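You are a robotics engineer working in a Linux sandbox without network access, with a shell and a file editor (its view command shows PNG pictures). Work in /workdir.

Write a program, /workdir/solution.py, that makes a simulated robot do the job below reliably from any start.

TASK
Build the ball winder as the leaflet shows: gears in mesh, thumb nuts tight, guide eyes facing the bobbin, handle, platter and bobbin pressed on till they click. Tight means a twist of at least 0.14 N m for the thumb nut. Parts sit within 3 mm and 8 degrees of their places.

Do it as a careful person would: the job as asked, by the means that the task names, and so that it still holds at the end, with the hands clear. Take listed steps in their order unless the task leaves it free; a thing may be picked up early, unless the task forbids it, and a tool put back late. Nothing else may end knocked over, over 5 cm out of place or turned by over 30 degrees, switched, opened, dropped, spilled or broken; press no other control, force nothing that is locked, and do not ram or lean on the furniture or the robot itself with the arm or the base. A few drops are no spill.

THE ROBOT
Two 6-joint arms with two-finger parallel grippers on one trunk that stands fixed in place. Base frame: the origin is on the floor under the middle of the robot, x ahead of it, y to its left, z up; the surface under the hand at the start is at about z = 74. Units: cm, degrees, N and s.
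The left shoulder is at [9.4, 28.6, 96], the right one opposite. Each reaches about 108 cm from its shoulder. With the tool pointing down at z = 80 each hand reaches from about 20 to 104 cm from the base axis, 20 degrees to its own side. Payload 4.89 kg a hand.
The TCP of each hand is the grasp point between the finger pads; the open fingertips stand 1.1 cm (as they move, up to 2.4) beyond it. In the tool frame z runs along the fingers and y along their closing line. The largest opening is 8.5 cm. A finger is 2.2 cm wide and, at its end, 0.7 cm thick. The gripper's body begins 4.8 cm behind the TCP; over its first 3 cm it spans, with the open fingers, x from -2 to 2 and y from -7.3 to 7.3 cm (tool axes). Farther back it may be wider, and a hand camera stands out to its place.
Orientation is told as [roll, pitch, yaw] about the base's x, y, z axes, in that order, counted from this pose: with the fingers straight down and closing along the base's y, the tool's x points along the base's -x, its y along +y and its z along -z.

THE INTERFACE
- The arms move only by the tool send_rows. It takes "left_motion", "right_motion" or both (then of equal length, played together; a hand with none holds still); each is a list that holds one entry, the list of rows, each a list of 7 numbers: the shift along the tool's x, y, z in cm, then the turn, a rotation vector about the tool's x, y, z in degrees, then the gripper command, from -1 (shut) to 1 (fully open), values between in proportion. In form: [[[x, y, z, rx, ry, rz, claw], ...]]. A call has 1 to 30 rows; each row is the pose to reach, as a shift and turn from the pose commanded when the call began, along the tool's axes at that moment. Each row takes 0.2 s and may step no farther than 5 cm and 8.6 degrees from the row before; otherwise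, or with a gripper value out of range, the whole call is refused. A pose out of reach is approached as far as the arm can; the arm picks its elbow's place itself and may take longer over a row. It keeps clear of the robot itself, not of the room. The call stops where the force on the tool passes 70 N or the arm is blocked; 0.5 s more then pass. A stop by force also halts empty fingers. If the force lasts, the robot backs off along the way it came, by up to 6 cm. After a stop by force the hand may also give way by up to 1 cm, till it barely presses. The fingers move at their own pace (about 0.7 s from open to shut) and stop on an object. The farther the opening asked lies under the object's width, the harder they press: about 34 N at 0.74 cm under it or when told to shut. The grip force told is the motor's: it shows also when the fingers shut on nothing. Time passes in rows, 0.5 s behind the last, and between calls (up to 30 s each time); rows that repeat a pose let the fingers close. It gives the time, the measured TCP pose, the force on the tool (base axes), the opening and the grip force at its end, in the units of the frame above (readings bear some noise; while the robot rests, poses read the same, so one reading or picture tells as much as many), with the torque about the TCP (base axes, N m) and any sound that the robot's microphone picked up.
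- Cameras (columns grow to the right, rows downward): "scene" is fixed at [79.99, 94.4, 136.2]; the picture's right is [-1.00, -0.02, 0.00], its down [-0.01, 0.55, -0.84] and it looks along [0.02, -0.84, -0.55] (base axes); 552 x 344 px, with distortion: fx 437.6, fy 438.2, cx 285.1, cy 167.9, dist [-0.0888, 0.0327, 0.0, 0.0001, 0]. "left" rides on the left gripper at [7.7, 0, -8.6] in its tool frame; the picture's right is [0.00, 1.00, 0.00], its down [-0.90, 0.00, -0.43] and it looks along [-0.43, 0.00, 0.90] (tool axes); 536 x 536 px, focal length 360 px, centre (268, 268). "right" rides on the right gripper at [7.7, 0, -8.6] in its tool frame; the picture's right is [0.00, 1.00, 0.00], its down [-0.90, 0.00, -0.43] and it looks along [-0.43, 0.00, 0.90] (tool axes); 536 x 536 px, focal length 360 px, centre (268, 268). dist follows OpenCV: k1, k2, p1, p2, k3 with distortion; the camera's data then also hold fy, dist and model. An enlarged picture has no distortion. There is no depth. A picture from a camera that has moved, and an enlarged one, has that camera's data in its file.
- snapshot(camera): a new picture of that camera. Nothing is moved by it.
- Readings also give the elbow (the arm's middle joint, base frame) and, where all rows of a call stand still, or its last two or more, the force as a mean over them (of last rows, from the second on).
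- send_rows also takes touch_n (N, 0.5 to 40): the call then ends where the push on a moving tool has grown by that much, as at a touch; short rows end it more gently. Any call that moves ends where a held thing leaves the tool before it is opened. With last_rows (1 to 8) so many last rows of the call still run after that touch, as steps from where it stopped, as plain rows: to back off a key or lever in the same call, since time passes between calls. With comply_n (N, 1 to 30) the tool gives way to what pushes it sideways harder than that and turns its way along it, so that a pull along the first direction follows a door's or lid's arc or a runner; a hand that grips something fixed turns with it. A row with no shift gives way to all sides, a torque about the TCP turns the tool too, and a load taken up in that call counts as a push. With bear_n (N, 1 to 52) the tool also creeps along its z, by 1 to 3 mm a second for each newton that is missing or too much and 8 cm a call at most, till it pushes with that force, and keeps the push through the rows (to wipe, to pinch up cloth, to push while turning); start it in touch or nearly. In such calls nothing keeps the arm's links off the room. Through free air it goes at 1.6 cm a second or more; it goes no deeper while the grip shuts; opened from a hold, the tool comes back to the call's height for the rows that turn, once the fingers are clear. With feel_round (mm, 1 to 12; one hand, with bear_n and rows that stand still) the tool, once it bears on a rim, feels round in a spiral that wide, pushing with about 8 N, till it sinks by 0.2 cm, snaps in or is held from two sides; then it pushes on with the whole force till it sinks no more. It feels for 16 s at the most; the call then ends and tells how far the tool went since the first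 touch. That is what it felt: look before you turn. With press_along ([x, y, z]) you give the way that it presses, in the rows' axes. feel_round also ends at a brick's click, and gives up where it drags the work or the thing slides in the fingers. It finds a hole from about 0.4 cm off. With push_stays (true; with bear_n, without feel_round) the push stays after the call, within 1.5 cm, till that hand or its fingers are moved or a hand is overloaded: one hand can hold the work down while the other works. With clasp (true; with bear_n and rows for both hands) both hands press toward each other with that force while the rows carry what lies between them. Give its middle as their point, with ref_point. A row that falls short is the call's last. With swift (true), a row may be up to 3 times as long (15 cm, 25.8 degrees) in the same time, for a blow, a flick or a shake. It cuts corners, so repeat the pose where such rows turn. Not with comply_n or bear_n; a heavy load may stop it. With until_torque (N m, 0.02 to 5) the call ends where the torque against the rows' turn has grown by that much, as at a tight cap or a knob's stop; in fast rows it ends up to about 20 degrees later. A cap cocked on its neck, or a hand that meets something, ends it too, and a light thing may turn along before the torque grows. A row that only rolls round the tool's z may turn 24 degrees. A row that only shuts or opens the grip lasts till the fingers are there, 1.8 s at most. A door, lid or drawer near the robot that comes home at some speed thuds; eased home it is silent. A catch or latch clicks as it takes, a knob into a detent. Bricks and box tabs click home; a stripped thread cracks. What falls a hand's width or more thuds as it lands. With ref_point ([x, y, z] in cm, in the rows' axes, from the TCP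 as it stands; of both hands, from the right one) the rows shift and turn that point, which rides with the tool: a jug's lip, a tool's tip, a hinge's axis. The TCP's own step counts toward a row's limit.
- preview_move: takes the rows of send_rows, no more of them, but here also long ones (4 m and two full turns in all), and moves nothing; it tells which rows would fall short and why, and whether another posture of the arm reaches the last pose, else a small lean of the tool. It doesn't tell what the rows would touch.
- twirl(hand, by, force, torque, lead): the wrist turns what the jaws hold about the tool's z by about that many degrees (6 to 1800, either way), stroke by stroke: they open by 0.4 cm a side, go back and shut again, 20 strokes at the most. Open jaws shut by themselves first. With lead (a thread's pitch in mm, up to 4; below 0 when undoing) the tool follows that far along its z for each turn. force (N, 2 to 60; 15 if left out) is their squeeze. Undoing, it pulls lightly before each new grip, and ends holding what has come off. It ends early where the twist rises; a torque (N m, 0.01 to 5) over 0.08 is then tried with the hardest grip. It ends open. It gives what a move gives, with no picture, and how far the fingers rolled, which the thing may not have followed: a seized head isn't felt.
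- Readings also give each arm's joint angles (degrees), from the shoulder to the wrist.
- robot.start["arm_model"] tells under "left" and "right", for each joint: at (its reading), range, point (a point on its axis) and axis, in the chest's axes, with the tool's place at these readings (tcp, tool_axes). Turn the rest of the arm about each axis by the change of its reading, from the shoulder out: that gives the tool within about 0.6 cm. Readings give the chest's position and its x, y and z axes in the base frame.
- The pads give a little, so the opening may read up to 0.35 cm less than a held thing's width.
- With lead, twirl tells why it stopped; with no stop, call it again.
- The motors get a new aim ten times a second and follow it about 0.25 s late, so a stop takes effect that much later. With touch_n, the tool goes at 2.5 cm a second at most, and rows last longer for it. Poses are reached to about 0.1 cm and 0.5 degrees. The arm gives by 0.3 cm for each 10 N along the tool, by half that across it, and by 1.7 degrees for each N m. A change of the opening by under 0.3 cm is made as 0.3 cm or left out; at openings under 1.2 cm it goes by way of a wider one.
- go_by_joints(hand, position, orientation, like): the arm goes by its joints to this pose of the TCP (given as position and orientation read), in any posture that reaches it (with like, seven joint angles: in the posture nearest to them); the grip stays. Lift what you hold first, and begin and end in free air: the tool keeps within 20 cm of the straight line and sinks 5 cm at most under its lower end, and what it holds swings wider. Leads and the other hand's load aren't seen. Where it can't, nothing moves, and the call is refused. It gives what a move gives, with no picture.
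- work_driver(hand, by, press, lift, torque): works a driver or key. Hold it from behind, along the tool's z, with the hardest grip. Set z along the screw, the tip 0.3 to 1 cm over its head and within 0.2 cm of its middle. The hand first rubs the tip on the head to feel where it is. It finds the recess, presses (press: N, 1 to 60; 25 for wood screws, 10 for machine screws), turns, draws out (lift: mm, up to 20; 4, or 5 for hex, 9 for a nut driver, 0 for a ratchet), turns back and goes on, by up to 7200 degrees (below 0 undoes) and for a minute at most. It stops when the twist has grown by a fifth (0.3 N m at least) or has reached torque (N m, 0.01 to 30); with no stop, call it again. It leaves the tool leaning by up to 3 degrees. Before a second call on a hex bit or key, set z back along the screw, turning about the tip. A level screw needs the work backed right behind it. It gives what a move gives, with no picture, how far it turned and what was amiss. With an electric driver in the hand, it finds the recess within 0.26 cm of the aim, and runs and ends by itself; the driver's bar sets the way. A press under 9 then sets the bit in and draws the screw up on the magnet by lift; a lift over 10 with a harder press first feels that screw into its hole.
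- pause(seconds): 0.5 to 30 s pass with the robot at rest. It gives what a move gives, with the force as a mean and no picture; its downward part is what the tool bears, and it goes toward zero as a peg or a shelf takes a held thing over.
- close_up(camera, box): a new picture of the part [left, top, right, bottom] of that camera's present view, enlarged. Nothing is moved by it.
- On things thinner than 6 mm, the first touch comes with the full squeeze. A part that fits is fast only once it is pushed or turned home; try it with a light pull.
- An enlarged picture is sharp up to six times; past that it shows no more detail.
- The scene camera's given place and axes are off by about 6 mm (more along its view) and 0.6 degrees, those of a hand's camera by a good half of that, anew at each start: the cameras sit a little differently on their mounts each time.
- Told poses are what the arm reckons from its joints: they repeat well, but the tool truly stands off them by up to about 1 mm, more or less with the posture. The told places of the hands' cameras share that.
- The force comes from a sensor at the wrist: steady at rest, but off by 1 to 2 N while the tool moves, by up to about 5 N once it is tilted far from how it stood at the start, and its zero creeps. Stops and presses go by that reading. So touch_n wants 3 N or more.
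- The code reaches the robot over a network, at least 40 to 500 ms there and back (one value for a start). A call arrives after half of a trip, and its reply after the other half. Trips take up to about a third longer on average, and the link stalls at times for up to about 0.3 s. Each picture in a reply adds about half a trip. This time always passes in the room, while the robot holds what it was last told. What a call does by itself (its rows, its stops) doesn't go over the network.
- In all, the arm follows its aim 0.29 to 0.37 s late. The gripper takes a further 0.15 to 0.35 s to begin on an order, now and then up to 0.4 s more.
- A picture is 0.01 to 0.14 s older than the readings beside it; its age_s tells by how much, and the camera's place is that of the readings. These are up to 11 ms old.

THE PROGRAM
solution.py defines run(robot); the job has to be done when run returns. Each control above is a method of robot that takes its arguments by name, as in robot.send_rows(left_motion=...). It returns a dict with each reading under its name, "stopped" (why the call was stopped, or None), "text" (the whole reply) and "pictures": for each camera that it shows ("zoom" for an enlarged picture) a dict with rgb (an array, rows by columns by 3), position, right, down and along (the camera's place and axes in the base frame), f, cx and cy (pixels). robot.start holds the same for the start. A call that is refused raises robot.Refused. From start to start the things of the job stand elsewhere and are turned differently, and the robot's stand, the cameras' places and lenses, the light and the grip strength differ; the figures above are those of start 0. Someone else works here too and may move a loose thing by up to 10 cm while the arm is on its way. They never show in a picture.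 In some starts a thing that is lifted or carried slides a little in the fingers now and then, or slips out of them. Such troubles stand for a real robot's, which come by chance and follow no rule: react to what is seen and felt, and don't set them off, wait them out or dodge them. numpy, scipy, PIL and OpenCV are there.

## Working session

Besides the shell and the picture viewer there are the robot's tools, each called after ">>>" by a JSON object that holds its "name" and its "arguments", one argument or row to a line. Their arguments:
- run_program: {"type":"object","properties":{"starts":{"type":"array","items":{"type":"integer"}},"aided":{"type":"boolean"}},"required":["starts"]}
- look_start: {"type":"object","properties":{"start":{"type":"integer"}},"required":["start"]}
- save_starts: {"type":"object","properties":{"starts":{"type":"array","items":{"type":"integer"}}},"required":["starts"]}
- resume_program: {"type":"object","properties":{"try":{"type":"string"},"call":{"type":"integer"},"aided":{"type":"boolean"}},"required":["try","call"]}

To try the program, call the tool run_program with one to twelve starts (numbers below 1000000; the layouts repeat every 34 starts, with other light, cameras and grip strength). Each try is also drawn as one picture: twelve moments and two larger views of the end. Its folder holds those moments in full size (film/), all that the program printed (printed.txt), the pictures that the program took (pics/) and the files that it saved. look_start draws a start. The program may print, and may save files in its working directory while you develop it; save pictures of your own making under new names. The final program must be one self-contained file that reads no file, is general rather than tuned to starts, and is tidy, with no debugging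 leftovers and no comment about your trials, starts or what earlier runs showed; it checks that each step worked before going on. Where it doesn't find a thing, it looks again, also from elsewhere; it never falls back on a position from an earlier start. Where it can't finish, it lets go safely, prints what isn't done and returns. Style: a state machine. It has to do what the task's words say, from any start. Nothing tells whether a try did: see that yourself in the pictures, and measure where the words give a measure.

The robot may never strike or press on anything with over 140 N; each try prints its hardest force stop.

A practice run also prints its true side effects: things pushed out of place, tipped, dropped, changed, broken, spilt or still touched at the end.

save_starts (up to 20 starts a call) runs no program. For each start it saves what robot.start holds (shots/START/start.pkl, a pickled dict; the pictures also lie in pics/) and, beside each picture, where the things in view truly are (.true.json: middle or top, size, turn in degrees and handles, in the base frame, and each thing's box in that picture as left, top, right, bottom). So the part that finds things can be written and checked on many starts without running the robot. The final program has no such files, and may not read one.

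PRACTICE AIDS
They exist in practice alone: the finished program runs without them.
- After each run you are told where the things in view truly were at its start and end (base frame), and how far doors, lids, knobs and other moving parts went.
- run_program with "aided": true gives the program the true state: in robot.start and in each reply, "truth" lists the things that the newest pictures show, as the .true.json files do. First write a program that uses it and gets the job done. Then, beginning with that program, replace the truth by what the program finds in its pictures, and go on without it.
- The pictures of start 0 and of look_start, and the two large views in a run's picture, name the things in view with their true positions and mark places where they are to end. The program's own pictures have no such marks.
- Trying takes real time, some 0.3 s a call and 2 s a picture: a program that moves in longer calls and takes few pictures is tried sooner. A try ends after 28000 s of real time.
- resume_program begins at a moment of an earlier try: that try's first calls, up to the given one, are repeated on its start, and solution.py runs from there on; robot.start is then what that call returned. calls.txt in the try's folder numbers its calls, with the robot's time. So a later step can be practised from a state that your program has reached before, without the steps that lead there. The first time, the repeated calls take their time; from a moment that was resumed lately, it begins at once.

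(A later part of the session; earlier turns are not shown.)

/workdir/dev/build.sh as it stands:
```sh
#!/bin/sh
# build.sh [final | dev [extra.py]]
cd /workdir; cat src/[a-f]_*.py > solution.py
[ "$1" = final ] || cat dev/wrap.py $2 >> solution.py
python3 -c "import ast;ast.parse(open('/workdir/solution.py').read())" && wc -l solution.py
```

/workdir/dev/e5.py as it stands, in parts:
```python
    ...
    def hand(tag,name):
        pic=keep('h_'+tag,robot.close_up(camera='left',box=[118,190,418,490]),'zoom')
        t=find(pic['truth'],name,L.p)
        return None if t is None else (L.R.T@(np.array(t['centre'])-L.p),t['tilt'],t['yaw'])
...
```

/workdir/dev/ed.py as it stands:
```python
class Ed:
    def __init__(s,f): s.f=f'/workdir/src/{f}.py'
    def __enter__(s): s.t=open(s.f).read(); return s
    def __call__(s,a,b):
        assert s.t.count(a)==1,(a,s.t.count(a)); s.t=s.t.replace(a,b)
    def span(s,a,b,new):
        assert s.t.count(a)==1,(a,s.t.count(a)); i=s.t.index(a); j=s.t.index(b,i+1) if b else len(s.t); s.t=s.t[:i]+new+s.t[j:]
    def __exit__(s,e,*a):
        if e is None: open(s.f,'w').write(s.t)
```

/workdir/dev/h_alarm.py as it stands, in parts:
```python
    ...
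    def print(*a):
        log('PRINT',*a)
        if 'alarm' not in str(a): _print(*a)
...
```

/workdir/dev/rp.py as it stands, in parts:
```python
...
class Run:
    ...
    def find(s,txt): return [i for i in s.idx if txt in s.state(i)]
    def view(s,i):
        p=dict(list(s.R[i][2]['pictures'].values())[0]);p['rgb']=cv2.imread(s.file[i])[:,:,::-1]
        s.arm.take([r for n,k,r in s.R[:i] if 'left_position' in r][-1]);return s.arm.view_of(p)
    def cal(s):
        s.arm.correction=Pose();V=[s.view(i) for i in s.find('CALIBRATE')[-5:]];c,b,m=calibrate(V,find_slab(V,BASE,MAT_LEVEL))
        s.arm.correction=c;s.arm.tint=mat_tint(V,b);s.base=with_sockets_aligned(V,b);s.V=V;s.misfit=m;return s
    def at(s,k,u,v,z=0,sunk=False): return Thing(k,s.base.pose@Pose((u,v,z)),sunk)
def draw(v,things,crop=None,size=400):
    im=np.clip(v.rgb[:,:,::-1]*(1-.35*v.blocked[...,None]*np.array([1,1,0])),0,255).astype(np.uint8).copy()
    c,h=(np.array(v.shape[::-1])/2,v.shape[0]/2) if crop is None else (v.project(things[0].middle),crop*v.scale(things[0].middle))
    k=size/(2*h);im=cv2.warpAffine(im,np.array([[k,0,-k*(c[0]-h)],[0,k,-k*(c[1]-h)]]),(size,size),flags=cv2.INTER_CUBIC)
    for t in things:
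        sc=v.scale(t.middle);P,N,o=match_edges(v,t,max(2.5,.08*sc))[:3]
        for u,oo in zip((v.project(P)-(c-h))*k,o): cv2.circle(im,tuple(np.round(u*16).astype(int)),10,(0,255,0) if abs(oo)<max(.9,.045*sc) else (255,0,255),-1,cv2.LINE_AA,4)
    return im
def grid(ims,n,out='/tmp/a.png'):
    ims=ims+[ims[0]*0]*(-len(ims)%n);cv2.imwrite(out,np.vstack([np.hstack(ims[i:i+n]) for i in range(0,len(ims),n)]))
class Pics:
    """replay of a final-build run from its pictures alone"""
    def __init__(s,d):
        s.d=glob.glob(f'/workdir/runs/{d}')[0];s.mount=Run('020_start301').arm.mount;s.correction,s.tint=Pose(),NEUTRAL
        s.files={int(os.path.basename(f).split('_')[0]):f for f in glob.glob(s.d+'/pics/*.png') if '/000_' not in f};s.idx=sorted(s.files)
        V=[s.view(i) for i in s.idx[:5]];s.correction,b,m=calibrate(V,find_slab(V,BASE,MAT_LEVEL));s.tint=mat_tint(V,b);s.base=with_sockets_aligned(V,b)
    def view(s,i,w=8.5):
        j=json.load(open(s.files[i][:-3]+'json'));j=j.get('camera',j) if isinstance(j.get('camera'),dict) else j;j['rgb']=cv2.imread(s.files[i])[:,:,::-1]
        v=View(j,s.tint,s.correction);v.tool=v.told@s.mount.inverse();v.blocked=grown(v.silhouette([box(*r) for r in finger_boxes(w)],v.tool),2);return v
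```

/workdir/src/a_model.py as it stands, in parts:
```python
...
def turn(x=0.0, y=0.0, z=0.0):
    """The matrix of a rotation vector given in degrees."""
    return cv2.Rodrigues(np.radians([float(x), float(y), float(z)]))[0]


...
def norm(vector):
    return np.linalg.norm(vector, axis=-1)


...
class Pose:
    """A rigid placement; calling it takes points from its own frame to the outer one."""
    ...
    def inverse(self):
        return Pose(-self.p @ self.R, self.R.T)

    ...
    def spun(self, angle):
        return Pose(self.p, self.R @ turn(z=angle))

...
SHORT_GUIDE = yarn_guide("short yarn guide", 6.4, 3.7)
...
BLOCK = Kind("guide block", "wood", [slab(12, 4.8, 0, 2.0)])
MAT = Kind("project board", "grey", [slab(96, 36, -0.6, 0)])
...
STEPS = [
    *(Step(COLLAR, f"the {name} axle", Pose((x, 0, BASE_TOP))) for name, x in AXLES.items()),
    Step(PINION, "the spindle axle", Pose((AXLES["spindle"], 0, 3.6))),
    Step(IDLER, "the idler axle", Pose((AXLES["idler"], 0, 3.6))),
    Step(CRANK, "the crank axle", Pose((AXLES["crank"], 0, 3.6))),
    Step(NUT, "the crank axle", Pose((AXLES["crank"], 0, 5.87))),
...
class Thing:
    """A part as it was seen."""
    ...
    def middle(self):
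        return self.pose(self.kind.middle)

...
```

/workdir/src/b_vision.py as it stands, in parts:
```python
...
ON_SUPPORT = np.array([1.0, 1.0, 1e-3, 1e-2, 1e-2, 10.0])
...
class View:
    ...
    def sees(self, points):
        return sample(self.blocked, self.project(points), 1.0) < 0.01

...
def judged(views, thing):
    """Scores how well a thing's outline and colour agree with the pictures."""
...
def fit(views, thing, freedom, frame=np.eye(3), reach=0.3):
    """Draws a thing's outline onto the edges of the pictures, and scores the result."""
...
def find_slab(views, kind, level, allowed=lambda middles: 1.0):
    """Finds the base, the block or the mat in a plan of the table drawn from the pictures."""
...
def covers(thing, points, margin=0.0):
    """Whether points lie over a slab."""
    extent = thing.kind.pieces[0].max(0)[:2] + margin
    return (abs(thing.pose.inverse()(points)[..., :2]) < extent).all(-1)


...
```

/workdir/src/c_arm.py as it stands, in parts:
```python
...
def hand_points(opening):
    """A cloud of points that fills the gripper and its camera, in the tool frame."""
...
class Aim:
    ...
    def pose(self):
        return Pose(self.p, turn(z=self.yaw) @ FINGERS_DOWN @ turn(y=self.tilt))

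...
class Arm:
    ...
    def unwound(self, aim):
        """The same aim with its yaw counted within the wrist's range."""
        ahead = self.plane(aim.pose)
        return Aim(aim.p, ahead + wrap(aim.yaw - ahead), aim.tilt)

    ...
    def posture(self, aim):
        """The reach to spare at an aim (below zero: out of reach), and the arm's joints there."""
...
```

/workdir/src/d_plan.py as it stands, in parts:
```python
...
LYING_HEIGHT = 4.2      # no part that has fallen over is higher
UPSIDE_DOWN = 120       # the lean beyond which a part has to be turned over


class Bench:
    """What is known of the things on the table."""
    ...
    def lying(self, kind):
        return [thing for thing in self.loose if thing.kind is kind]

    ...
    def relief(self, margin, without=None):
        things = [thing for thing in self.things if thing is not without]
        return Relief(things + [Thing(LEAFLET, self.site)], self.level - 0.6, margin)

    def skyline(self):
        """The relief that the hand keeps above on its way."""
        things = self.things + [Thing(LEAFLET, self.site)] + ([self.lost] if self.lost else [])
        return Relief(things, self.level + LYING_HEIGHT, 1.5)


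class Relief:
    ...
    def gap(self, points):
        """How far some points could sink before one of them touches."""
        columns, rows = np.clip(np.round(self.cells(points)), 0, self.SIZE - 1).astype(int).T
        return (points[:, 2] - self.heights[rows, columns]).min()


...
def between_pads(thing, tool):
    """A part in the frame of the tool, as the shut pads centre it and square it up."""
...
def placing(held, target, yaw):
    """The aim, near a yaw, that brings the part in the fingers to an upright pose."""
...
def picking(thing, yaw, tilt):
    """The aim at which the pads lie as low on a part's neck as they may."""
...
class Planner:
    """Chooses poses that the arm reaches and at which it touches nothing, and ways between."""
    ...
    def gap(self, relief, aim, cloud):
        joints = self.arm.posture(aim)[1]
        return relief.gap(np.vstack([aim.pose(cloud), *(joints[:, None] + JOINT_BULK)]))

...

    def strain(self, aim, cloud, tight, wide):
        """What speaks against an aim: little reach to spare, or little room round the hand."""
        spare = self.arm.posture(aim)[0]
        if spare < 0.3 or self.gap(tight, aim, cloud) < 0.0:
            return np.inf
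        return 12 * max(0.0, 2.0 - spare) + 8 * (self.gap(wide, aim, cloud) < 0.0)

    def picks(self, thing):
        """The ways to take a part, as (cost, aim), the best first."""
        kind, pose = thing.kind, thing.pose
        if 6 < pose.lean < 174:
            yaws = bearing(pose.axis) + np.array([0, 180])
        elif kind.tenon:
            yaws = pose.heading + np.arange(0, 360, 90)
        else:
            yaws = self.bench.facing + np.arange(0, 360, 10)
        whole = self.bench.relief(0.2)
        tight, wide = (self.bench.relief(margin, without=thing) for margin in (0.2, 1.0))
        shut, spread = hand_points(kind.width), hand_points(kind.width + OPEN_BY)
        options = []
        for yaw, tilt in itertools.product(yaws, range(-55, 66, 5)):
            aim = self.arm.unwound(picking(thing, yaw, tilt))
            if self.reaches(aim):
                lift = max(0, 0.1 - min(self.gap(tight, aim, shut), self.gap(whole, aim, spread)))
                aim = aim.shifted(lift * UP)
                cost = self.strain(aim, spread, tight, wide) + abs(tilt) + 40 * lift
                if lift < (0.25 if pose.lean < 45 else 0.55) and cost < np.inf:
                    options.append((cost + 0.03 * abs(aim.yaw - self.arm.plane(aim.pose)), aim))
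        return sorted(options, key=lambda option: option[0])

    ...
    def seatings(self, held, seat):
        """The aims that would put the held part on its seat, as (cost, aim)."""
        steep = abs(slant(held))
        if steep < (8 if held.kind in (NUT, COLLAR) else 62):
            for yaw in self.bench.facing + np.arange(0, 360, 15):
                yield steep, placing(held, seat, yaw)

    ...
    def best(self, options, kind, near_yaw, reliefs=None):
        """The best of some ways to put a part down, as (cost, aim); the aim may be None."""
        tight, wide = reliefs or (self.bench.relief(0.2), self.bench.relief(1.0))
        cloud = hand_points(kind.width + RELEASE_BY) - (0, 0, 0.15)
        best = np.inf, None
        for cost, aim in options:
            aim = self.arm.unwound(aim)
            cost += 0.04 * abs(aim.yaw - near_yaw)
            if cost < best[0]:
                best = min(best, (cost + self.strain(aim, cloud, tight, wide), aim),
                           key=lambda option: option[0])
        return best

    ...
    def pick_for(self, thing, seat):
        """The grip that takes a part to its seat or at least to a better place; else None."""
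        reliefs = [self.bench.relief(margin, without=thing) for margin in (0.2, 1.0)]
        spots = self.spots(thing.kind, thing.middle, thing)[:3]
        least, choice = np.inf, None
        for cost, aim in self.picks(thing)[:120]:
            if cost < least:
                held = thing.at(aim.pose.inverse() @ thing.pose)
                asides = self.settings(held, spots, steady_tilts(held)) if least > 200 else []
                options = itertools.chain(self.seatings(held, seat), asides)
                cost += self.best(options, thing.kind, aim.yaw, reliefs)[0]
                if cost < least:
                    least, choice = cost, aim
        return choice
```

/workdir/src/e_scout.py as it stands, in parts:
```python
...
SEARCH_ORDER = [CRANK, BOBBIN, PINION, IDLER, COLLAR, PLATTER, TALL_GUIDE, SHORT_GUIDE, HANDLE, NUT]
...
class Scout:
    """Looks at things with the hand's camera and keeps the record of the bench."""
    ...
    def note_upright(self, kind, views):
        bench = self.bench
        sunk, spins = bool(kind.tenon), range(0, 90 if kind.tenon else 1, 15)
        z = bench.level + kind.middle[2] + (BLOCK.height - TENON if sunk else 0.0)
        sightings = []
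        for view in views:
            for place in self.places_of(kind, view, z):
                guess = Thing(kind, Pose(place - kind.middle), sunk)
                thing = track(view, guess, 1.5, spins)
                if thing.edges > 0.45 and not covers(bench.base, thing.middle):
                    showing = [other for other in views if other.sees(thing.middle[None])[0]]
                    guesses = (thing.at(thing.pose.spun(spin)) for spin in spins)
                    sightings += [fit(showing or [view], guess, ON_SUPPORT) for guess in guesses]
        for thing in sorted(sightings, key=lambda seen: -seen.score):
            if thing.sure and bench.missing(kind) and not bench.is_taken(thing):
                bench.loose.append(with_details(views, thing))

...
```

```bash
cd /workdir && cat > /tmp/v.py <<'EOF'
exec(open('/workdir/dev/rp.py').read())
q=Run('024_start311').cal();B=Bench(q.base);P=Planner(q.arm,B)
for st in STEPS[:-1]: B.built[st]=B.base.pose.inverse()@B.seat(st)
seat=B.seat(STEPS[-1]);rel={m:B.relief(m) for m in(0,.2,.4,.6,1.0)};cloud=hand_points(2.5)-(0,0,.15)
t=Thing(SHORT_GUIDE,B.site@Pose((25.5,3,.4)))
for dy in (0,90):
  for tilt in (0,5,-5,10,-10):
    a=picking(t,t.pose.heading+dy,tilt);h=between_pads(t,a.pose)
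    for y in (0,180):
        g=q.arm.unwound(placing(h,seat,seat.heading+dy+y));print(dy,tilt,round(g.yaw),round(q.arm.posture(g)[0],1),[round(float(P.gap(r,g,cloud)),2) for r in rel.values()])
r=Pics('023_start323');V=[r.view(i) for i in(139,142,144,146)]
t=judged(V,Thing(SHORT_GUIDE,Pose((90.04,54.36,75.01),turn(z=-135.4)),True));print(t.edges,t.fill,[v.sees(t.middle[None]) for v in V]);grid([draw(V[3],[t],None,536),draw(V[3],[t],8,536)],2)
EOF
python3 /tmp/v.py
```

```text
0 0 -135 16.7 [-1.4, -1.4, -1.4, -1.4, -1.4]
0 0 45 16.7 [0.7, 0.7, -1.1, -1.1, -1.1]
0 5 -135 17.3 [-0.74, -1.0, -1.0, -1.0, -1.07]
0 5 45 16.1 [0.8, -1.0, -1.0, -1.0, -1.07]
0 -5 -135 16.1 [-2.1, -2.1, -2.1, -2.1, -2.1]
0 -5 45 17.3 [0.8, -1.0, -1.0, -1.0, -1.07]
0 10 -135 17.7 [-0.82, -0.82, -0.82, -0.82, -0.96]
0 10 45 15.4 [-0.82, -0.82, -1.83, -1.83, -1.83]
0 -10 -135 15.4 [-2.58, -2.58, -2.58, -2.86, -2.86]
0 -10 45 17.7 [-0.82, -0.82, -0.82, -0.82, -0.96]
90 0 -45 16.7 [-4.2, -4.2, -4.2, -4.2, -4.2]
90 0 135 16.7 [-4.2, -4.2, -4.2, -4.2, -4.2]
90 5 -45 14.3 [-4.31, -4.31, -4.31, -4.31, -4.31]
90 5 135 19.1 [2.29, 1.74, -3.96, -3.96, -3.96]
90 -5 -45 19.1 [2.29, 1.74, -3.96, -3.96, -3.96]
90 -5 135 14.3 [-4.31, -4.31, -4.31, -4.31, -4.31]
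90 10 -45 11.9 [-4.47, -4.47, -4.47, -4.47, -4.47]
90 10 135 21.3 [2.29, 1.95, 1.95, 1.95, -3.78]
90 -10 -45 21.3 [2.29, 1.95, 1.95, 1.95, -3.78]
90 -10 135 11.9 [-4.47, -4.47, -4.47, -4.47, -4.47]
0.7586206896551724 0.6239338 [array([False]), array([False]), array([False]), array([False])]
```

View /tmp/a.png

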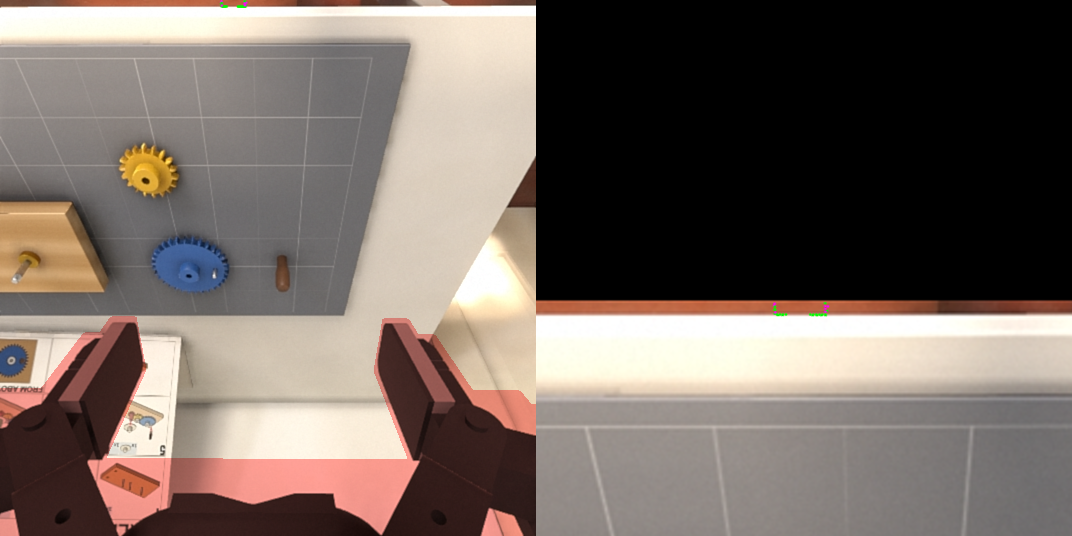

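```bash
cd /workdir && cat > dev/plans.py <<'EOF'
exec(open('/workdir/dev/rp.py').read())
for d in ('020_start301','020_start311'):
    q=Run(d).cal();B=Bench(q.base);P=Planner(q.arm,B);S=Scout(P);V=[q.view(i) for i in q.find('SEARCH')[:4]]
    B.mat=find_slab(V,MAT,B.level,lambda m:norm(m-B.site.p)<18);B.block=find_slab(V,BLOCK,B.level,lambda m:covers(B.mat,m,4)&~covers(B.base,m,2.2))
    for k in SEARCH_ORDER: S.note_upright(k,V)
    for st in STEPS:
        seat=B.seat(st);k=st.kind;t=min(B.lying(k),key=lambda t:norm(t.middle-seat.p));t0=time.time();a=P.pick_for(t,seat);dt=time.time()-t0;B.loose.remove(t)
        h=between_pads(t,a.pose);c,g=P.best(P.seatings(h,seat),k,a.yaw);cloud=hand_points(k.width+1)-(0,0,.15)
        room=max([m for m in(0,.2,.4,.6,.8,1.0) if P.gap(B.relief(m),g,cloud)>=0])
        print(f'{k.name:17} pick y{a.yaw:5.0f} t{a.tilt:3.0f} seat y{g.yaw:5.0f} cost {c:4.0f} room {room} vert {P.gap(B.relief(.2),g,cloud):.2f} spare {q.arm.posture(g)[0]:.1f} {dt:.1f}s')
        B.built[st]=B.base.pose.inverse()@seat
EOF
python3 dev/plans.py > /tmp/before.txt
cat > /tmp/e.py <<'EOF'
exec(open('/workdir/dev/ed.py').read())
with Ed('e_scout') as e:
    e.span('''                if thing.edges > 0.45 and not covers''','''        for thing in sorted(sightings''','''                showing = [other for other in views if other.sees(thing.middle[None])[0]]
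                if showing and thing.edges > 0.45 and not covers(bench.base, thing.middle):
                    sightings += [fit(showing, thing.at(thing.pose.spun(spin)), ON_SUPPORT)
                                  for spin in spins]
''')
with Ed('d_plan') as e:
    e('''turned over

''','''turned over
CLEARANCES = {0.0: np.inf, 0.2: 80, 0.6: 20, 1.0: 8}    # the cost of less room round the hand

''')
    e('''    def skyline(self):''','''    def reliefs(self, without=None):
        return {margin: self.relief(margin, without) for margin in CLEARANCES}

    def skyline(self):''')
    e.span("    def strain(self, aim, cloud, tight, wide):","    def picks(self, thing):",'''    def strain(self, aim, cloud, reliefs):
        """What speaks against an aim: little reach to spare, or little room round the hand."""
        spare = self.arm.posture(aim)[0]
        if spare < 0.3:
            return np.inf
        cramped = (cost for margin, cost in CLEARANCES.items()
                   if self.gap(reliefs[margin], aim, cloud) < 0.0)
        return 12 * max(0.0, 2.0 - spare) + next(cramped, 0)

''')
    e('''        whole = self.bench.relief(0.2)
        tight, wide = (self.bench.relief(margin, without=thing) for margin in (0.2, 1.0))
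''','''        whole, others = self.bench.relief(0.2), self.bench.reliefs(without=thing)
''')
    e('''                lift = max(0, 0.1 - min(self.gap(tight, aim, shut), self.gap(whole, aim, spread)))
''','''                gap = min(self.gap(others[0.2], aim, shut), self.gap(whole, aim, spread))
                lift = max(0.0, 0.1 - gap)
''')
    e("self.strain(aim, spread, tight, wide)","self.strain(aim, spread, others)")
    e("tight, wide = reliefs or (self.bench.relief(0.2), self.bench.relief(1.0))","reliefs = reliefs or self.bench.reliefs()")
    e("self.strain(aim, cloud, tight, wide)","self.strain(aim, cloud, reliefs)")
    e("reliefs = [self.bench.relief(margin, without=thing) for margin in (0.2, 1.0)]","reliefs = self.bench.reliefs(without=thing)")
EOF
python3 /tmp/e.py; python3 dev/plans.py > /tmp/after.txt; paste /tmp/before.txt <(cut -c18- /tmp/after.txt)
```

```text
thrust collar     pick y  -15 t  0 seat y  -15 cost    0 room 1.0 vert 0.37 spare 5.1 0.9s	 pick y  -15 t  0 seat y  -15 cost    0 room 1.0 vert 0.37 spare 5.1 1.0s
thrust collar     pick y   -5 t  0 seat y    0 cost    0 room 1.0 vert 0.37 spare 8.4 0.9s	 pick y   -5 t  0 seat y    0 cost    0 room 1.0 vert 0.37 spare 8.4 1.1s
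thrust collar     pick y   15 t  0 seat y   15 cost    0 room 1.0 vert 0.37 spare 10.2 0.8s	 pick y   15 t  0 seat y   15 cost    0 room 1.0 vert 0.37 spare 10.2 1.0s
spindle pinion    pick y    5 t-10 seat y    5 cost   10 room 1.0 vert 2.71 spare 14.0 1.1s	 pick y    5 t-10 seat y    5 cost   10 room 1.0 vert 2.71 spare 14.0 1.5s
idler gear        pick y    5 t  0 seat y   15 cost    0 room 1.0 vert 2.19 spare 8.2 0.7s	 pick y    5 t  0 seat y   15 cost    0 room 1.0 vert 2.19 spare 8.2 0.8s
crank gear        pick y   -5 t-25 seat y   -5 cost   25 room 1.0 vert 2.14 spare 15.0 0.4s	 pick y   -5 t-25 seat y   -5 cost   25 room 1.0 vert 2.14 spare 15.0 0.5s
thumb nut         pick y  -15 t  0 seat y  -15 cost    0 room 1.0 vert 1.86 spare 4.7 0.9s	 pick y  -15 t  0 seat y  -15 cost    0 room 1.0 vert 1.86 spare 4.7 1.1s
thumb nut         pick y   15 t  0 seat y   15 cost    0 room 1.0 vert 1.86 spare 8.0 0.9s	 pick y   15 t  0 seat y   15 cost    0 room 1.0 vert 1.86 spare 8.0 1.2s
bobbin platter    pick y  -25 t  0 seat y  -30 cost    0 room 1.0 vert 1.97 spare 9.4 0.9s	 pick y  -25 t  0 seat y  -30 cost    0 room 1.0 vert 1.97 spare 9.4 1.1s
crank handle      pick y   -5 t-45 seat y    0 cost   45 room 1.0 vert 0.70 spare 18.9 0.3s	 pick y   -5 t-45 seat y    0 cost   45 room 1.0 vert 0.70 spare 18.9 0.4s
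winder bobbin     pick y  -35 t  0 seat y  -30 cost    0 room 1.0 vert 4.68 spare 8.5 0.9s	 pick y  -35 t  0 seat y  -30 cost    0 room 1.0 vert 4.68 spare 8.5 1.1s
tall yarn guide   pick y   47 t  0 seat y   45 cost    0 room 1.0 vert 5.19 spare 8.7 0.2s	 pick y   47 t  0 seat y   45 cost    0 room 1.0 vert 5.19 spare 8.7 0.2s
short yarn guide  pick y  -48 t -5 seat y  -45 cost   13 room 0.2 vert 1.74 spare 18.0 0.4s	 pick y  -48 t-10 seat y  -45 cost   18 room 0.8 vert 1.95 spare 20.3 0.5s
thrust collar     pick y   -5 t  0 seat y   -0 cost    0 room 1.0 vert 0.37 spare 7.0 0.8s	 pick y   -5 t  0 seat y   -0 cost    0 room 1.0 vert 0.37 spare 7.0 1.1s
thrust collar     pick y   -5 t  0 seat y   -0 cost    0 room 1.0 vert 0.37 spare 10.0 0.8s	 pick y   -5 t  0 seat y   -0 cost    0 room 1.0 vert 0.37 spare 10.0 1.1s
thrust collar     pick y   -5 t  0 seat y   -0 cost    0 room 1.0 vert 0.37 spare 11.6 0.8s	 pick y   -5 t  0 seat y   -0 cost    0 room 1.0 vert 0.37 spare 11.6 1.0s
spindle pinion    pick y    5 t -5 seat y    5 cost   13 room 0.8 vert 2.71 spare 13.3 1.0s	 pick y    5 t -5 seat y    5 cost   13 room 0.8 vert 2.71 spare 13.3 1.5s
idler gear        pick y    5 t  0 seat y   15 cost    0 room 1.0 vert 2.19 spare 9.8 0.7s	 pick y    5 t  0 seat y   15 cost    0 room 1.0 vert 2.19 spare 9.8 0.8s
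crank gear        pick y    5 t-20 seat y    5 cost   20 room 1.0 vert 2.14 spare 14.4 0.4s	 pick y    5 t-20 seat y    5 cost   20 room 1.0 vert 2.14 spare 14.4 0.5s
thumb nut         pick y  -15 t  0 seat y  -15 cost    0 room 1.0 vert 1.86 spare 6.6 0.8s	 pick y  -15 t  0 seat y  -15 cost    0 room 1.0 vert 1.86 spare 6.6 1.1s
thumb nut         pick y   -5 t  0 seat y   -0 cost    0 room 1.0 vert 1.86 spare 9.6 0.8s	 pick y   -5 t  0 seat y   -0 cost    0 room 1.0 vert 1.86 spare 9.6 1.1s
bobbin platter    pick y  -25 t  0 seat y  -30 cost    0 room 1.0 vert 1.97 spare 10.7 0.8s	 pick y  -25 t  0 seat y  -30 cost    0 room 1.0 vert 1.97 spare 10.7 1.1s
crank handle      pick y   -5 t-35 seat y   -0 cost   35 room 1.0 vert 0.81 spare 18.5 0.5s	 pick y   -5 t-35 seat y   -0 cost   35 room 1.0 vert 0.81 spare 18.5 0.6s
winder bobbin     pick y  -45 t  0 seat y  -45 cost    0 room 1.0 vert 4.68 spare 9.8 0.8s	 pick y  -45 t  0 seat y  -45 cost    0 room 1.0 vert 4.68 spare 9.8 1.1s
tall yarn guide   pick y   45 t  0 seat y   45 cost    0 room 1.0 vert 5.19 spare 9.6 0.1s	 pick y   45 t  0 seat y   45 cost    0 room 1.0 vert 5.19 spare 9.6 0.2s
short yarn guide  pick y  -46 t -5 seat y  -45 cost   13 room 0.2 vert 1.74 spare 19.0 0.3s	 pick y  -46 t-10 seat y  -45 cost   18 room 0.8 vert 2.29 spare 21.3 0.5s
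```

```bash
cd /workdir && dev/build.sh dev && grep -c "CLEARANCES" solution.py && tail -2 solution.py | cut -c1-80; awk 'length>100{print FILENAME": "FNR}' src/*.py
```

```text
1949 solution.py
3
        open('log.txt','w').write('\n'.join(_LOG)+'\n'); pickle.dump(_REC,open('
_after(Scout,'lies_other_way_up',lambda s,r,*a:log('   wayup',r,'lean %.0f'%a[0]
```

>>> {"name": "run_program", "arguments": {
  "starts": [324,325,326,327,328,329,330,331,332,333,334,335]
}}

```text
start 324: the program ran to its end; ended at 817 s after 297 calls; force stops 0; side effects: none; picture: runs/025_start324/film.png
truly, at the start (base frame, cm): winder base middle [83.1, 10.2, 78.0], turned -135.0 degrees; thrust collar middle [82.3, 29.3, 75.0], turned -135.0 degrees; thrust collar middle [78.1, 25.0, 75.0], turned -135.0 degrees; thrust collar middle [73.9, 20.7, 75.0], turned -135.0 degrees; crank gear middle [104.3, 25.8, 75.8], turned -135.0 degrees; idler gear middle [92.9, 34.3, 75.7], turned -135.0 degrees; spindle pinion middle [100.7, 40.7, 77.2], turned -135.0 degrees; short yarn guide middle [67.3, -10.0, 79.1], turned -135.0 degrees; tall yarn guide middle [62.4, -15.0, 81.1], turned -135.0 degrees; thumb nut middle [68.9, 15.8, 75.3], turned -135.0 degrees; thumb nut middle [64.4, 11.2, 75.3], turned -135.0 degrees; crank handle middle [112.0, 35.1, 77.3], turned -135.0 degrees; bobbin platter middle [58.1, 1.2, 76.0], turned -135.0 degrees; winder bobbin middle [50.7, -6.9, 78.7], turned -135.0 degrees; guide block middle [64.8, -12.5, 75.6], turned -135.0 degrees; grey project board middle [81.0, 12.3, 74.3], turned -135.0 degrees
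truly, at the end (base frame, cm): winder base middle [83.1, 10.2, 78.0], turned -135.0 degrees; crank gear middle [88.6, 15.7, 79.4], turned -136.0 degrees; idler gear middle [83.3, 10.3, 79.3], turned -125.0 degrees; spindle pinion middle [80.1, 7.1, 80.8], turned 46.0 degrees; short yarn guide middle [72.1, 3.9, 79.9], turned -135.0 degrees; tall yarn guide middle [77.0, -0.9, 81.9], turned -135.0 degrees; thumb nut middle [88.6, 15.7, 81.2], turned -125.0 degrees; thumb nut middle [83.3, 10.4, 81.2], turned -134.0 degrees; crank handle middle [91.0, 18.0, 81.9], turned -131.0 degrees; bobbin platter middle [80.1, 7.1, 83.9], turned -139.0 degrees; winder bobbin middle [80.1, 7.1, 87.0], turned -133.0 degrees
816 The ball winder is built.
cpu 26

start 325: the program ran to its end; ended at 751 s after 298 calls; force stops 0; side effects: none; picture: runs/025_start325/film.png
truly, at the start (base frame, cm): winder base middle [82.4, 9.8, 78.0], turned -136.0 degrees; thrust collar middle [81.9, 28.9, 75.0], turned -136.0 degrees; thrust collar middle [77.6, 24.7, 75.0], turned -136.0 degrees; thrust collar middle [73.4, 20.5, 75.0], turned -136.0 degrees; crank gear middle [103.8, 25.1, 75.8], turned -136.0 degrees; idler gear middle [92.6, 33.7, 75.7], turned -136.0 degrees; spindle pinion middle [100.5, 40.0, 77.2], turned -136.0 degrees; short yarn guide middle [66.3, -10.1, 79.1], turned -136.0 degrees; tall yarn guide middle [61.2, -15.0, 81.1], turned -136.0 degrees; thumb nut middle [68.3, 15.7, 75.3], turned -136.0 degrees; thumb nut middle [63.7, 11.1, 75.3], turned -136.0 degrees; crank handle middle [111.7, 34.2, 77.3], turned -136.0 degrees; bobbin platter middle [57.2, 1.3, 76.0], turned -136.0 degrees; winder bobbin middle [49.7, -6.7, 78.7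], turned -136.0 degrees; guide block middle [63.8, -12.6, 75.6], turned -136.0 degrees
truly, at the end (base frame, cm): winder base middle [82.4, 9.9, 78.0], turned -136.0 degrees; crank gear middle [87.9, 15.3, 79.4], turned -136.0 degrees; idler gear middle [82.5, 10.1, 79.3], turned -126.0 degrees; spindle pinion middle [79.3, 6.9, 80.8], turned -166.0 degrees; short yarn guide middle [71.3, 3.8, 79.9], turned -135.0 degrees; tall yarn guide middle [76.1, -1.1, 81.9], turned -136.0 degrees; thumb nut middle [87.9, 15.3, 81.2], turned -128.0 degrees; thumb nut middle [82.6, 10.0, 81.2], turned -132.0 degrees; crank handle middle [90.3, 17.6, 81.9], turned -132.0 degrees; bobbin platter middle [79.3, 6.9, 83.9], turned -123.0 degrees; winder bobbin middle [79.3, 6.9, 87.0], turned -134.0 degrees
750 The ball winder is built.
cpu 26

start 326: the program ran to its end; ended at 897 s after 296 calls; force stops 0; side effects: none; picture: runs/025_start326/film.png
truly, at the start (base frame, cm): winder base middle [84.2, 11.9, 78.0], turned -135.0 degrees; thrust collar middle [83.5, 31.0, 75.0], turned -135.0 degrees; thrust collar middle [79.3, 26.8, 75.0], turned -135.0 degrees; thrust collar middle [75.0, 22.5, 75.0], turned -135.0 degrees; crank gear middle [105.4, 27.5, 75.8], turned -135.0 degrees; idler gear middle [94.1, 36.0, 75.7], turned -135.0 degrees; spindle pinion middle [101.9, 42.3, 77.2], turned -135.0 degrees; short yarn guide middle [68.3, -8.2, 79.1], turned -135.0 degrees; tall yarn guide middle [63.4, -13.2, 81.1], turned -135.0 degrees; thumb nut middle [70.1, 17.6, 75.3], turned -135.0 degrees; thumb nut middle [65.5, 13.0, 75.3], turned -135.0 degrees; crank handle middle [113.2, 36.7, 77.3], turned -135.0 degrees; bobbin platter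 middle [59.1, 3.1, 76.0], turned -135.0 degrees; winder bobbin middle [51.7, -5.0, 78.7], turned -135.0 degrees; guide block middle [65.8, -10.7, 75.6], turned -135.0 degrees
truly, at the end (base frame, cm): winder base middle [84.2, 12.0, 78.0], turned -135.0 degrees; crank gear middle [89.7, 17.5, 79.4], turned -135.0 degrees; idler gear middle [84.4, 12.2, 79.3], turned -125.0 degrees; spindle pinion middle [81.2, 8.9, 80.8], turned -105.0 degrees; short yarn guide middle [73.2, 5.7, 79.9], turned -135.0 degrees; tall yarn guide middle [78.0, 0.9, 81.9], turned -135.0 degrees; thumb nut middle [89.7, 17.5, 81.2], turned -127.0 degrees; thumb nut middle [84.4, 12.1, 81.2], turned -128.0 degrees; crank handle middle [92.0, 19.8, 81.9], turned -131.0 degrees; bobbin platter middle [81.2, 8.9, 83.9], turned -139.0 degrees; winder bobbin middle [81.2, 8.9, 87.0], turned -131.0 degrees
897 The ball winder is built.
cpu 27

start 327: the program ran to its end; ended at 738 s after 299 calls; force stops 0; side effects: none; picture: runs/025_start327/film.png
truly, at the start (base frame, cm): winder base middle [83.9, 11.1, 78.0], turned -135.0 degrees; thrust collar middle [83.2, 30.2, 75.0], turned -135.0 degrees; thrust collar middle [79.0, 26.0, 75.0], turned -135.0 degrees; thrust collar middle [74.8, 21.7, 75.0], turned -135.0 degrees; crank gear middle [105.2, 26.7, 75.8], turned -135.0 degrees; idler gear middle [93.8, 35.2, 75.7], turned -135.0 degrees; spindle pinion middle [101.6, 41.5, 77.2], turned -135.0 degrees; short yarn guide middle [68.0, -9.0, 79.1], turned -135.0 degrees; tall yarn guide middle [63.1, -14.0, 81.1], turned -135.0 degrees; thumb nut middle [69.8, 16.8, 75.3], turned -135.0 degrees; thumb nut middle [65.2, 12.2, 75.3], turned -135.0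 degrees; crank handle middle [112.9, 35.9, 77.3], turned -135.0 degrees; bobbin platter middle [58.8, 2.3, 76.0], turned -135.0 degrees; winder bobbin middle [51.4, -5.9, 78.7], turned -135.0 degrees; guide block middle [65.6, -11.5, 75.6], turned -135.0 degrees; grey project board middle [81.8, 13.2, 74.3], turned -135.0 degrees
truly, at the end (base frame, cm): winder base middle [83.9, 11.2, 78.0], turned -135.0 degrees; crank gear middle [89.4, 16.7, 79.4], turned -135.0 degrees; idler gear middle [84.1, 11.3, 79.3], turned -126.0 degrees; spindle pinion middle [80.9, 8.1, 80.8], turned -134.0 degrees; short yarn guide middle [72.9, 4.9, 79.9], turned -135.0 degrees; tall yarn guide middle [77.7, 0.1, 81.9], turned -135.0 degrees; thumb nut middle [89.4, 16.7, 81.2], turned -125.0 degrees; thumb nut middle [84.1, 11.3, 81.2], turned -127.0 degrees; crank handle middle [91.8, 19.0, 81.9], turned -131.0 degrees; bobbin platter middle [80.9, 8.1, 83.9], turned -140.0 degrees; winder bobbin middle [80.9, 8.1, 87.0], turned -131.0 degrees
738 The ball winder is built.
cpu 25

start 328: the program ran to its end; ended at 858 s after 298 calls; force stops 0; side effects: none; picture: runs/025_start328/film.png
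truly, at the start (base frame, cm): winder base middle [84.2, 11.9, 78.0], turned -135.0 degrees; thrust collar middle [83.5, 31.0, 75.0], turned -135.0 degrees; thrust collar middle [79.3, 26.8, 75.0], turned -135.0 degrees; thrust collar middle [75.0, 22.5, 75.0], turned -135.0 degrees; crank gear middle [105.4, 27.5, 75.8], turned -135.0 degrees; idler gear middle [94.1, 36.0, 75.7], turned -135.0 degrees; spindle pinion middle [101.9, 42.3, 77.2], turned -135.0 degrees; short yarn guide middle [68.3, -8.2, 79.1], turned -135.0 degrees; tall yarn guide middle [63.4, -13.2, 81.1], turned -135.0 degrees; thumb nut middle [70.1, 17.6, 75.3], turned -135.0 degrees; thumb nut middle [65.5, 13.0, 75.3], turned -135.0 degrees; crank handle middle [113.2, 36.7, 77.3], turned -135.0 degrees; bobbin platter middle [59.1, 3.1, 76.0], turned -135.0 degrees; winder bobbin middle [51.7, -5.0, 78.7], turned -135.0 degrees; guide block middle [65.8, -10.7, 75.6], turned -135.0 degrees; winder leaflet middle [96.9, -16.0, 87.3], turned -135.0 degrees
truly, at the end (base frame, cm): winder base middle [84.2, 12.0, 78.0], turned -135.0 degrees; crank gear middle [89.7, 17.5, 79.4], turned -136.0 degrees; idler gear middle [84.3, 12.1, 79.3], turned -124.0 degrees; spindle pinion middle [81.2, 8.9, 80.8], turned -135.0 degrees; short yarn guide middle [73.2, 5.7, 79.9], turned -135.0 degrees; tall yarn guide middle [78.0, 0.9, 81.9], turned -135.0 degrees; thumb nut middle [89.7, 17.5, 81.2], turned -127.0 degrees; thumb nut middle [84.4, 12.1, 81.2], turned -132.0 degrees; crank handle middle [92.1, 19.7, 81.9], turned -132.0 degrees; bobbin platter middle [81.2, 8.9, 83.9], turned -139.0 degrees; winder bobbin middle [81.2, 8.9, 87.0], turned -133.0 degrees
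858 The ball winder is built.
cpu 28

start 329: the program ran to its end; ended at 835 s after 322 calls; force stops 0; side effects: none; picture: runs/025_start329/film.png
truly, at the start (base frame, cm): winder base middle [84.2, 11.9, 78.0], turned -135.0 degrees; thrust collar middle [83.5, 31.0, 75.0], turned -135.0 degrees; thrust collar middle [79.3, 26.8, 75.0], turned -135.0 degrees; thrust collar middle [75.0, 22.5, 75.0], turned -135.0 degrees; crank gear middle [105.4, 27.5, 75.8], turned -135.0 degrees; idler gear middle [94.1, 36.0, 75.7], turned -135.0 degrees; spindle pinion middle [101.9, 42.3, 77.2], turned -135.0 degrees; short yarn guide middle [68.3, -8.2, 79.1], turned -135.0 degrees; tall yarn guide middle [63.4, -13.2, 81.1], turned -135.0 degrees; thumb nut middle [70.1, 17.6, 75.3], turned -135.0 degrees; thumb nut middle [65.5, 13.0, 75.3], turned -135.0 degrees; crank handle middle [113.2, 36.7, 77.3], turned -135.0 degrees; bobbin platter middle [59.1, 3.1, 76.0], turned -135.0 degrees; winder bobbin middle [51.7, -5.0, 78.7], turned -135.0 degrees; guide block middle [65.8, -10.7, 75.6], turned -135.0 degrees
truly, at the end (base frame, cm): winder base middle [84.2, 11.9, 78.0], turned -135.0 degrees; crank gear middle [89.7, 17.4, 79.4], turned -136.0 degrees; idler gear middle [84.4, 12.1, 79.3], turned -125.0 degrees; spindle pinion middle [81.2, 8.9, 80.8], turned -105.0 degrees; short yarn guide middle [73.2, 5.7, 79.9], turned -135.0 degrees; tall yarn guide middle [78.0, 0.9, 81.9], turned -135.0 degrees; thumb nut middle [89.7, 17.5, 81.2], turned -126.0 degrees; thumb nut middle [84.4, 12.1, 81.2], turned -129.0 degrees; crank handle middle [92.0, 19.8, 81.9], turned -132.0 degrees; bobbin platter middle [81.2, 8.9,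 83.9], turned -139.0 degrees; winder bobbin middle [81.2, 8.9, 87.0], turned -133.0 degrees
77 APPROACH (thrust collar): it is no longer where it was
835 The ball winder is built.
cpu 36

start 330: the program ran to its end; ended at 791 s after 297 calls; force stops 0; side effects: none; picture: runs/025_start330/film.png
truly, at the start (base frame, cm): winder base middle [84.2, 11.9, 78.0], turned -135.0 degrees; thrust collar middle [83.5, 31.0, 75.0], turned -135.0 degrees; thrust collar middle [79.3, 26.8, 75.0], turned -135.0 degrees; thrust collar middle [75.0, 22.5, 75.0], turned -135.0 degrees; crank gear middle [105.4, 27.5, 75.8], turned -135.0 degrees; idler gear middle [94.1, 36.0, 75.7], turned -135.0 degrees; spindle pinion middle [101.9, 42.3, 77.2], turned -135.0 degrees; short yarn guide middle [68.3, -8.2, 79.1], turned -135.0 degrees; tall yarn guide middle [63.4, -13.2, 81.1], turned -135.0 degrees; thumb nut middle [70.1, 17.6, 75.3], turned -135.0 degrees; thumb nut middle [65.5, 13.0, 75.3], turned -135.0 degrees; crank handle middle [113.2, 36.7, 77.3], turned -135.0 degrees; bobbin platter middle [59.1, 3.1, 76.0], turned -135.0 degrees; winder bobbin middle [51.7, -5.0, 78.7], turned -135.0 degrees; guide block middle [65.8, -10.7, 75.6], turned -135.0 degrees; grey project board middle [82.1, 14.1, 74.3], turned -135.0 degrees
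truly, at the end (base frame, cm): winder base middle [84.2, 11.9, 78.0], turned -135.0 degrees; crank gear middle [89.7, 17.4, 79.4], turned -136.0 degrees; idler gear middle [84.3, 12.1, 79.3], turned -125.0 degrees; spindle pinion middle [81.1, 8.9, 80.8], turned 44.0 degrees; short yarn guide middle [73.2, 5.7, 79.9], turned -135.0 degrees; tall yarn guide middle [78.0, 0.9, 81.9], turned -135.0 degrees; thumb nut middle [89.7, 17.5, 81.2], turned -135.0 degrees; thumb nut middle [84.4, 12.1, 81.2], turned -131.0 degrees; crank handle middle [92.0, 19.7, 81.9], turned -131.0 degrees; bobbin platter middle [81.1, 8.9, 83.9], turned -140.0 degrees; winder bobbin middle [81.1, 8.9, 87.0], turned -133.0 degrees
791 The ball winder is built.
cpu 26

start 331: the program ran to its end; ended at 815 s after 299 calls; force stops 0; side effects: none; picture: runs/025_start331/film.png
truly, at the start (base frame, cm): winder base middle [84.2, 11.9, 78.0], turned -135.0 degrees; thrust collar middle [83.5, 31.0, 75.0], turned -135.0 degrees; thrust collar middle [79.3, 26.8, 75.0], turned -135.0 degrees; thrust collar middle [75.0, 22.5, 75.0], turned -135.0 degrees; crank gear middle [105.4, 27.5, 75.8], turned -135.0 degrees; idler gear middle [94.1, 36.0, 75.7], turned -135.0 degrees; spindle pinion middle [101.9, 42.3, 77.2], turned -135.0 degrees; short yarn guide middle [68.3, -8.2, 79.1], turned -135.0 degrees; tall yarn guide middle [63.4, -13.2, 81.1], turned -135.0 degrees; thumb nut middle [70.1, 17.6, 75.3], turned -135.0 degrees; thumb nut middle [65.5, 13.0, 75.3], turned -135.0 degrees; crank handle middle [113.2, 36.7, 77.3], turned -135.0 degrees; bobbin platter middle [59.1, 3.1, 76.0], turned -135.0 degrees; winder bobbin middle [51.7, -5.0, 78.7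], turned -135.0 degrees; guide block middle [65.8, -10.7, 75.6], turned -135.0 degrees
truly, at the end (base frame, cm): winder base middle [84.2, 12.0, 78.0], turned -135.0 degrees; crank gear middle [89.7, 17.5, 79.4], turned -135.0 degrees; idler gear middle [84.3, 12.2, 79.3], turned -125.0 degrees; spindle pinion middle [81.1, 8.9, 80.8], turned -134.0 degrees; short yarn guide middle [73.2, 5.7, 79.9], turned -135.0 degrees; tall yarn guide middle [78.0, 0.9, 81.9], turned -135.0 degrees; thumb nut middle [89.7, 17.5, 81.2], turned -124.0 degrees; thumb nut middle [84.4, 12.1, 81.2], turned -133.0 degrees; crank handle middle [92.0, 19.8, 81.9], turned -131.0 degrees; bobbin platter middle [81.1, 8.9, 83.9], turned -140.0 degrees; winder bobbin middle [81.1, 8.9, 87.0], turned -131.0 degrees
815 The ball winder is built.
cpu 37

start 332: the program ran to its end; ended at 750 s after 298 calls; force stops 0; side effects: none; picture: runs/025_start332/film.png
truly, at the start (base frame, cm): winder base middle [84.2, 11.9, 78.0], turned -135.0 degrees; thrust collar middle [83.5, 31.0, 75.0], turned -135.0 degrees; thrust collar middle [79.3, 26.8, 75.0], turned -135.0 degrees; thrust collar middle [75.0, 22.5, 75.0], turned -135.0 degrees; crank gear middle [105.4, 27.5, 75.8], turned -135.0 degrees; idler gear middle [94.1, 36.0, 75.7], turned -135.0 degrees; spindle pinion middle [101.9, 42.3, 77.2], turned -135.0 degrees; short yarn guide middle [68.3, -8.2, 79.1], turned -135.0 degrees; tall yarn guide middle [63.4, -13.2, 81.1], turned -135.0 degrees; thumb nut middle [70.1, 17.6, 75.3], turned -135.0 degrees; thumb nut middle [65.5, 13.0, 75.3], turned -135.0 degrees; crank handle middle [113.2, 36.7, 77.3], turned -135.0 degrees; bobbin platter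 middle [59.1, 3.1, 76.0], turned -135.0 degrees; winder bobbin middle [51.7, -5.0, 78.7], turned -135.0 degrees; guide block middle [65.8, -10.7, 75.6], turned -135.0 degrees
truly, at the end (base frame, cm): winder base middle [84.2, 12.0, 78.0], turned -135.0 degrees; crank gear middle [89.7, 17.5, 79.4], turned -135.0 degrees; idler gear middle [84.4, 12.2, 79.3], turned -125.0 degrees; spindle pinion middle [81.1, 9.0, 80.8], turned -135.0 degrees; short yarn guide middle [73.2, 5.8, 79.9], turned -135.0 degrees; tall yarn guide middle [78.0, 1.0, 81.9], turned -135.0 degrees; thumb nut middle [89.7, 17.5, 81.2], turned -131.0 degrees; thumb nut middle [84.4, 12.2, 81.2], turned -130.0 degrees; crank handle middle [92.0, 19.9, 81.9], turned -131.0 degrees; bobbin platter middle [81.1, 9.0, 83.9], turned -140.0 degrees; winder bobbin middle [81.1, 9.0, 87.0], turned -133.0 degrees
750 The ball winder is built.
cpu 26

start 333: the program ran to its end; ended at 833 s after 297 calls; force stops 0; side effects: none; picture: runs/025_start333/film.png
truly, at the start (base frame, cm): winder base middle [80.8, 7.9, 78.0], turned -135.0 degrees; thrust collar middle [80.1, 27.0, 75.0], turned -135.0 degrees; thrust collar middle [75.8, 22.7, 75.0], turned -135.0 degrees; thrust collar middle [71.6, 18.5, 75.0], turned -135.0 degrees; crank gear middle [102.0, 23.4, 75.8], turned -135.0 degrees; idler gear middle [90.7, 31.9, 75.7], turned -135.0 degrees; spindle pinion middle [98.5, 38.3, 77.2], turned -135.0 degrees; short yarn guide middle [64.9, -12.3, 79.1], turned -135.0 degrees; tall yarn guide middle [60.0, -17.2, 81.1], turned -135.0 degrees; thumb nut middle [66.7, 13.5, 75.3], turned -135.0 degrees; thumb nut middle [62.1, 8.9, 75.3], turned -135.0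 degrees; crank handle middle [109.8, 32.6, 77.3], turned -135.0 degrees; bobbin platter middle [55.7, -1.0, 76.0], turned -135.0 degrees; winder bobbin middle [48.3, -9.1, 78.7], turned -135.0 degrees; guide block middle [62.4, -14.8, 75.6], turned -135.0 degrees; grey project board middle [78.7, 10.0, 74.3], turned -135.0 degrees
truly, at the end (base frame, cm): winder base middle [80.8, 7.9, 78.0], turned -135.0 degrees; crank gear middle [86.3, 13.4, 79.4], turned -134.0 degrees; idler gear middle [80.9, 8.0, 79.3], turned -126.0 degrees; spindle pinion middle [77.7, 4.8, 80.8], turned 48.0 degrees; short yarn guide middle [69.8, 1.6, 79.9], turned -135.0 degrees; tall yarn guide middle [74.6, -3.2, 81.9], turned -135.0 degrees; thumb nut middle [86.3, 13.4, 81.2], turned -135.0 degrees; thumb nut middle [81.0, 8.0, 81.2], turned -134.0 degrees; crank handle middle [88.6, 15.7, 81.9], turned -131.0 degrees; bobbin platter middle [77.7, 4.8, 83.9], turned -137.0 degrees; winder bobbin middle [77.7, 4.8, 87.0], turned -135.0 degrees
833 The ball winder is built.
cpu 27

start 334: the program ran to its end; ended at 785 s after 296 calls; force stops 0; side effects: none; picture: runs/025_start334/film.png
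truly, at the start (base frame, cm): winder base middle [84.2, 11.9, 78.0], turned -135.0 degrees; thrust collar middle [83.5, 31.0, 75.0], turned -135.0 degrees; thrust collar middle [79.3, 26.8, 75.0], turned -135.0 degrees; thrust collar middle [75.0, 22.5, 75.0], turned -135.0 degrees; crank gear middle [105.4, 27.5, 75.8], turned -135.0 degrees; idler gear middle [94.1, 36.0, 75.7], turned -135.0 degrees; spindle pinion middle [101.9, 42.3, 77.2], turned -135.0 degrees; short yarn guide middle [68.3, -8.2, 79.1], turned -135.0 degrees; tall yarn guide middle [63.4, -13.2, 81.1], turned -135.0 degrees; thumb nut middle [70.1, 17.6, 75.3], turned -135.0 degrees; thumb nut middle [65.5, 13.0, 75.3], turned -135.0 degrees; crank handle middle [113.2, 36.7, 77.3], turned -135.0 degrees; bobbin platter middle [59.1, 3.1, 76.0], turned -135.0 degrees; winder bobbin middle [51.7, -5.0, 78.7], turned -135.0 degrees; guide block middle [65.8, -10.7, 75.6], turned -135.0 degrees
truly, at the end (base frame, cm): winder base middle [84.2, 12.0, 78.0], turned -135.0 degrees; crank gear middle [89.7, 17.5, 79.4], turned -136.0 degrees; idler gear middle [84.3, 12.1, 79.3], turned -125.0 degrees; spindle pinion middle [81.2, 8.9, 80.8], turned -75.0 degrees; short yarn guide middle [73.2, 5.7, 79.9], turned -135.0 degrees; tall yarn guide middle [78.0, 0.9, 81.9], turned -135.0 degrees; thumb nut middle [89.7, 17.5, 81.2], turned -135.0 degrees; thumb nut middle [84.4, 12.1, 81.2], turned -128.0 degrees; crank handle middle [92.1, 19.7, 81.9], turned -131.0 degrees; bobbin platter middle [81.2, 8.9, 83.9], turned -139.0 degrees; winder bobbin middle [81.2, 8.9, 87.0], turned -133.0 degrees
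785 The ball winder is built.
cpu 35

start 335: the program ran to its end; ended at 805 s after 296 calls; force stops 0; side effects: none; picture: runs/025_start335/film.png
truly, at the start (base frame, cm): winder base middle [84.2, 11.9, 78.0], turned -135.0 degrees; thrust collar middle [83.5, 31.0, 75.0], turned -135.0 degrees; thrust collar middle [79.3, 26.8, 75.0], turned -135.0 degrees; thrust collar middle [75.0, 22.5, 75.0], turned -135.0 degrees; crank gear middle [105.4, 27.5, 75.8], turned -135.0 degrees; idler gear middle [94.1, 36.0, 75.7], turned -135.0 degrees; spindle pinion middle [101.9, 42.3, 77.2], turned -135.0 degrees; short yarn guide middle [68.3, -8.2, 79.1], turned -135.0 degrees; tall yarn guide middle [63.4, -13.2, 81.1], turned -135.0 degrees; thumb nut middle [70.1, 17.6, 75.3], turned -135.0 degrees; thumb nut middle [65.5, 13.0, 75.3], turned -135.0 degrees; crank handle middle [113.2, 36.7, 77.3], turned -135.0 degrees; bobbin platter middle [59.1, 3.1, 76.0], turned -135.0 degrees; winder bobbin middle [51.7, -5.0, 78.7], turned -135.0 degrees; guide block middle [65.8, -10.7, 75.6], turned -135.0 degrees
truly, at the end (base frame, cm): winder base middle [84.2, 11.9, 78.0], turned -135.0 degrees; crank gear middle [89.7, 17.4, 79.4], turned -135.0 degrees; idler gear middle [84.3, 12.1, 79.3], turned -125.0 degrees; spindle pinion middle [81.2, 8.9, 80.8], turned -135.0 degrees; short yarn guide middle [73.2, 5.7, 79.9], turned -135.0 degrees; tall yarn guide middle [78.0, 0.9, 81.9], turned -135.0 degrees; thumb nut middle [89.7, 17.5, 81.2], turned -135.0 degrees; thumb nut middle [84.4, 12.1, 81.2], turned -128.0 degrees; crank handle middle [92.0, 19.8, 81.9], turned -131.0 degrees; bobbin platter middle [81.2, 8.9,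 83.9], turned -125.0 degrees; winder bobbin middle [81.2, 8.9, 87.0], turned -133.0 degrees
805 The ball winder is built.
cpu 35
```

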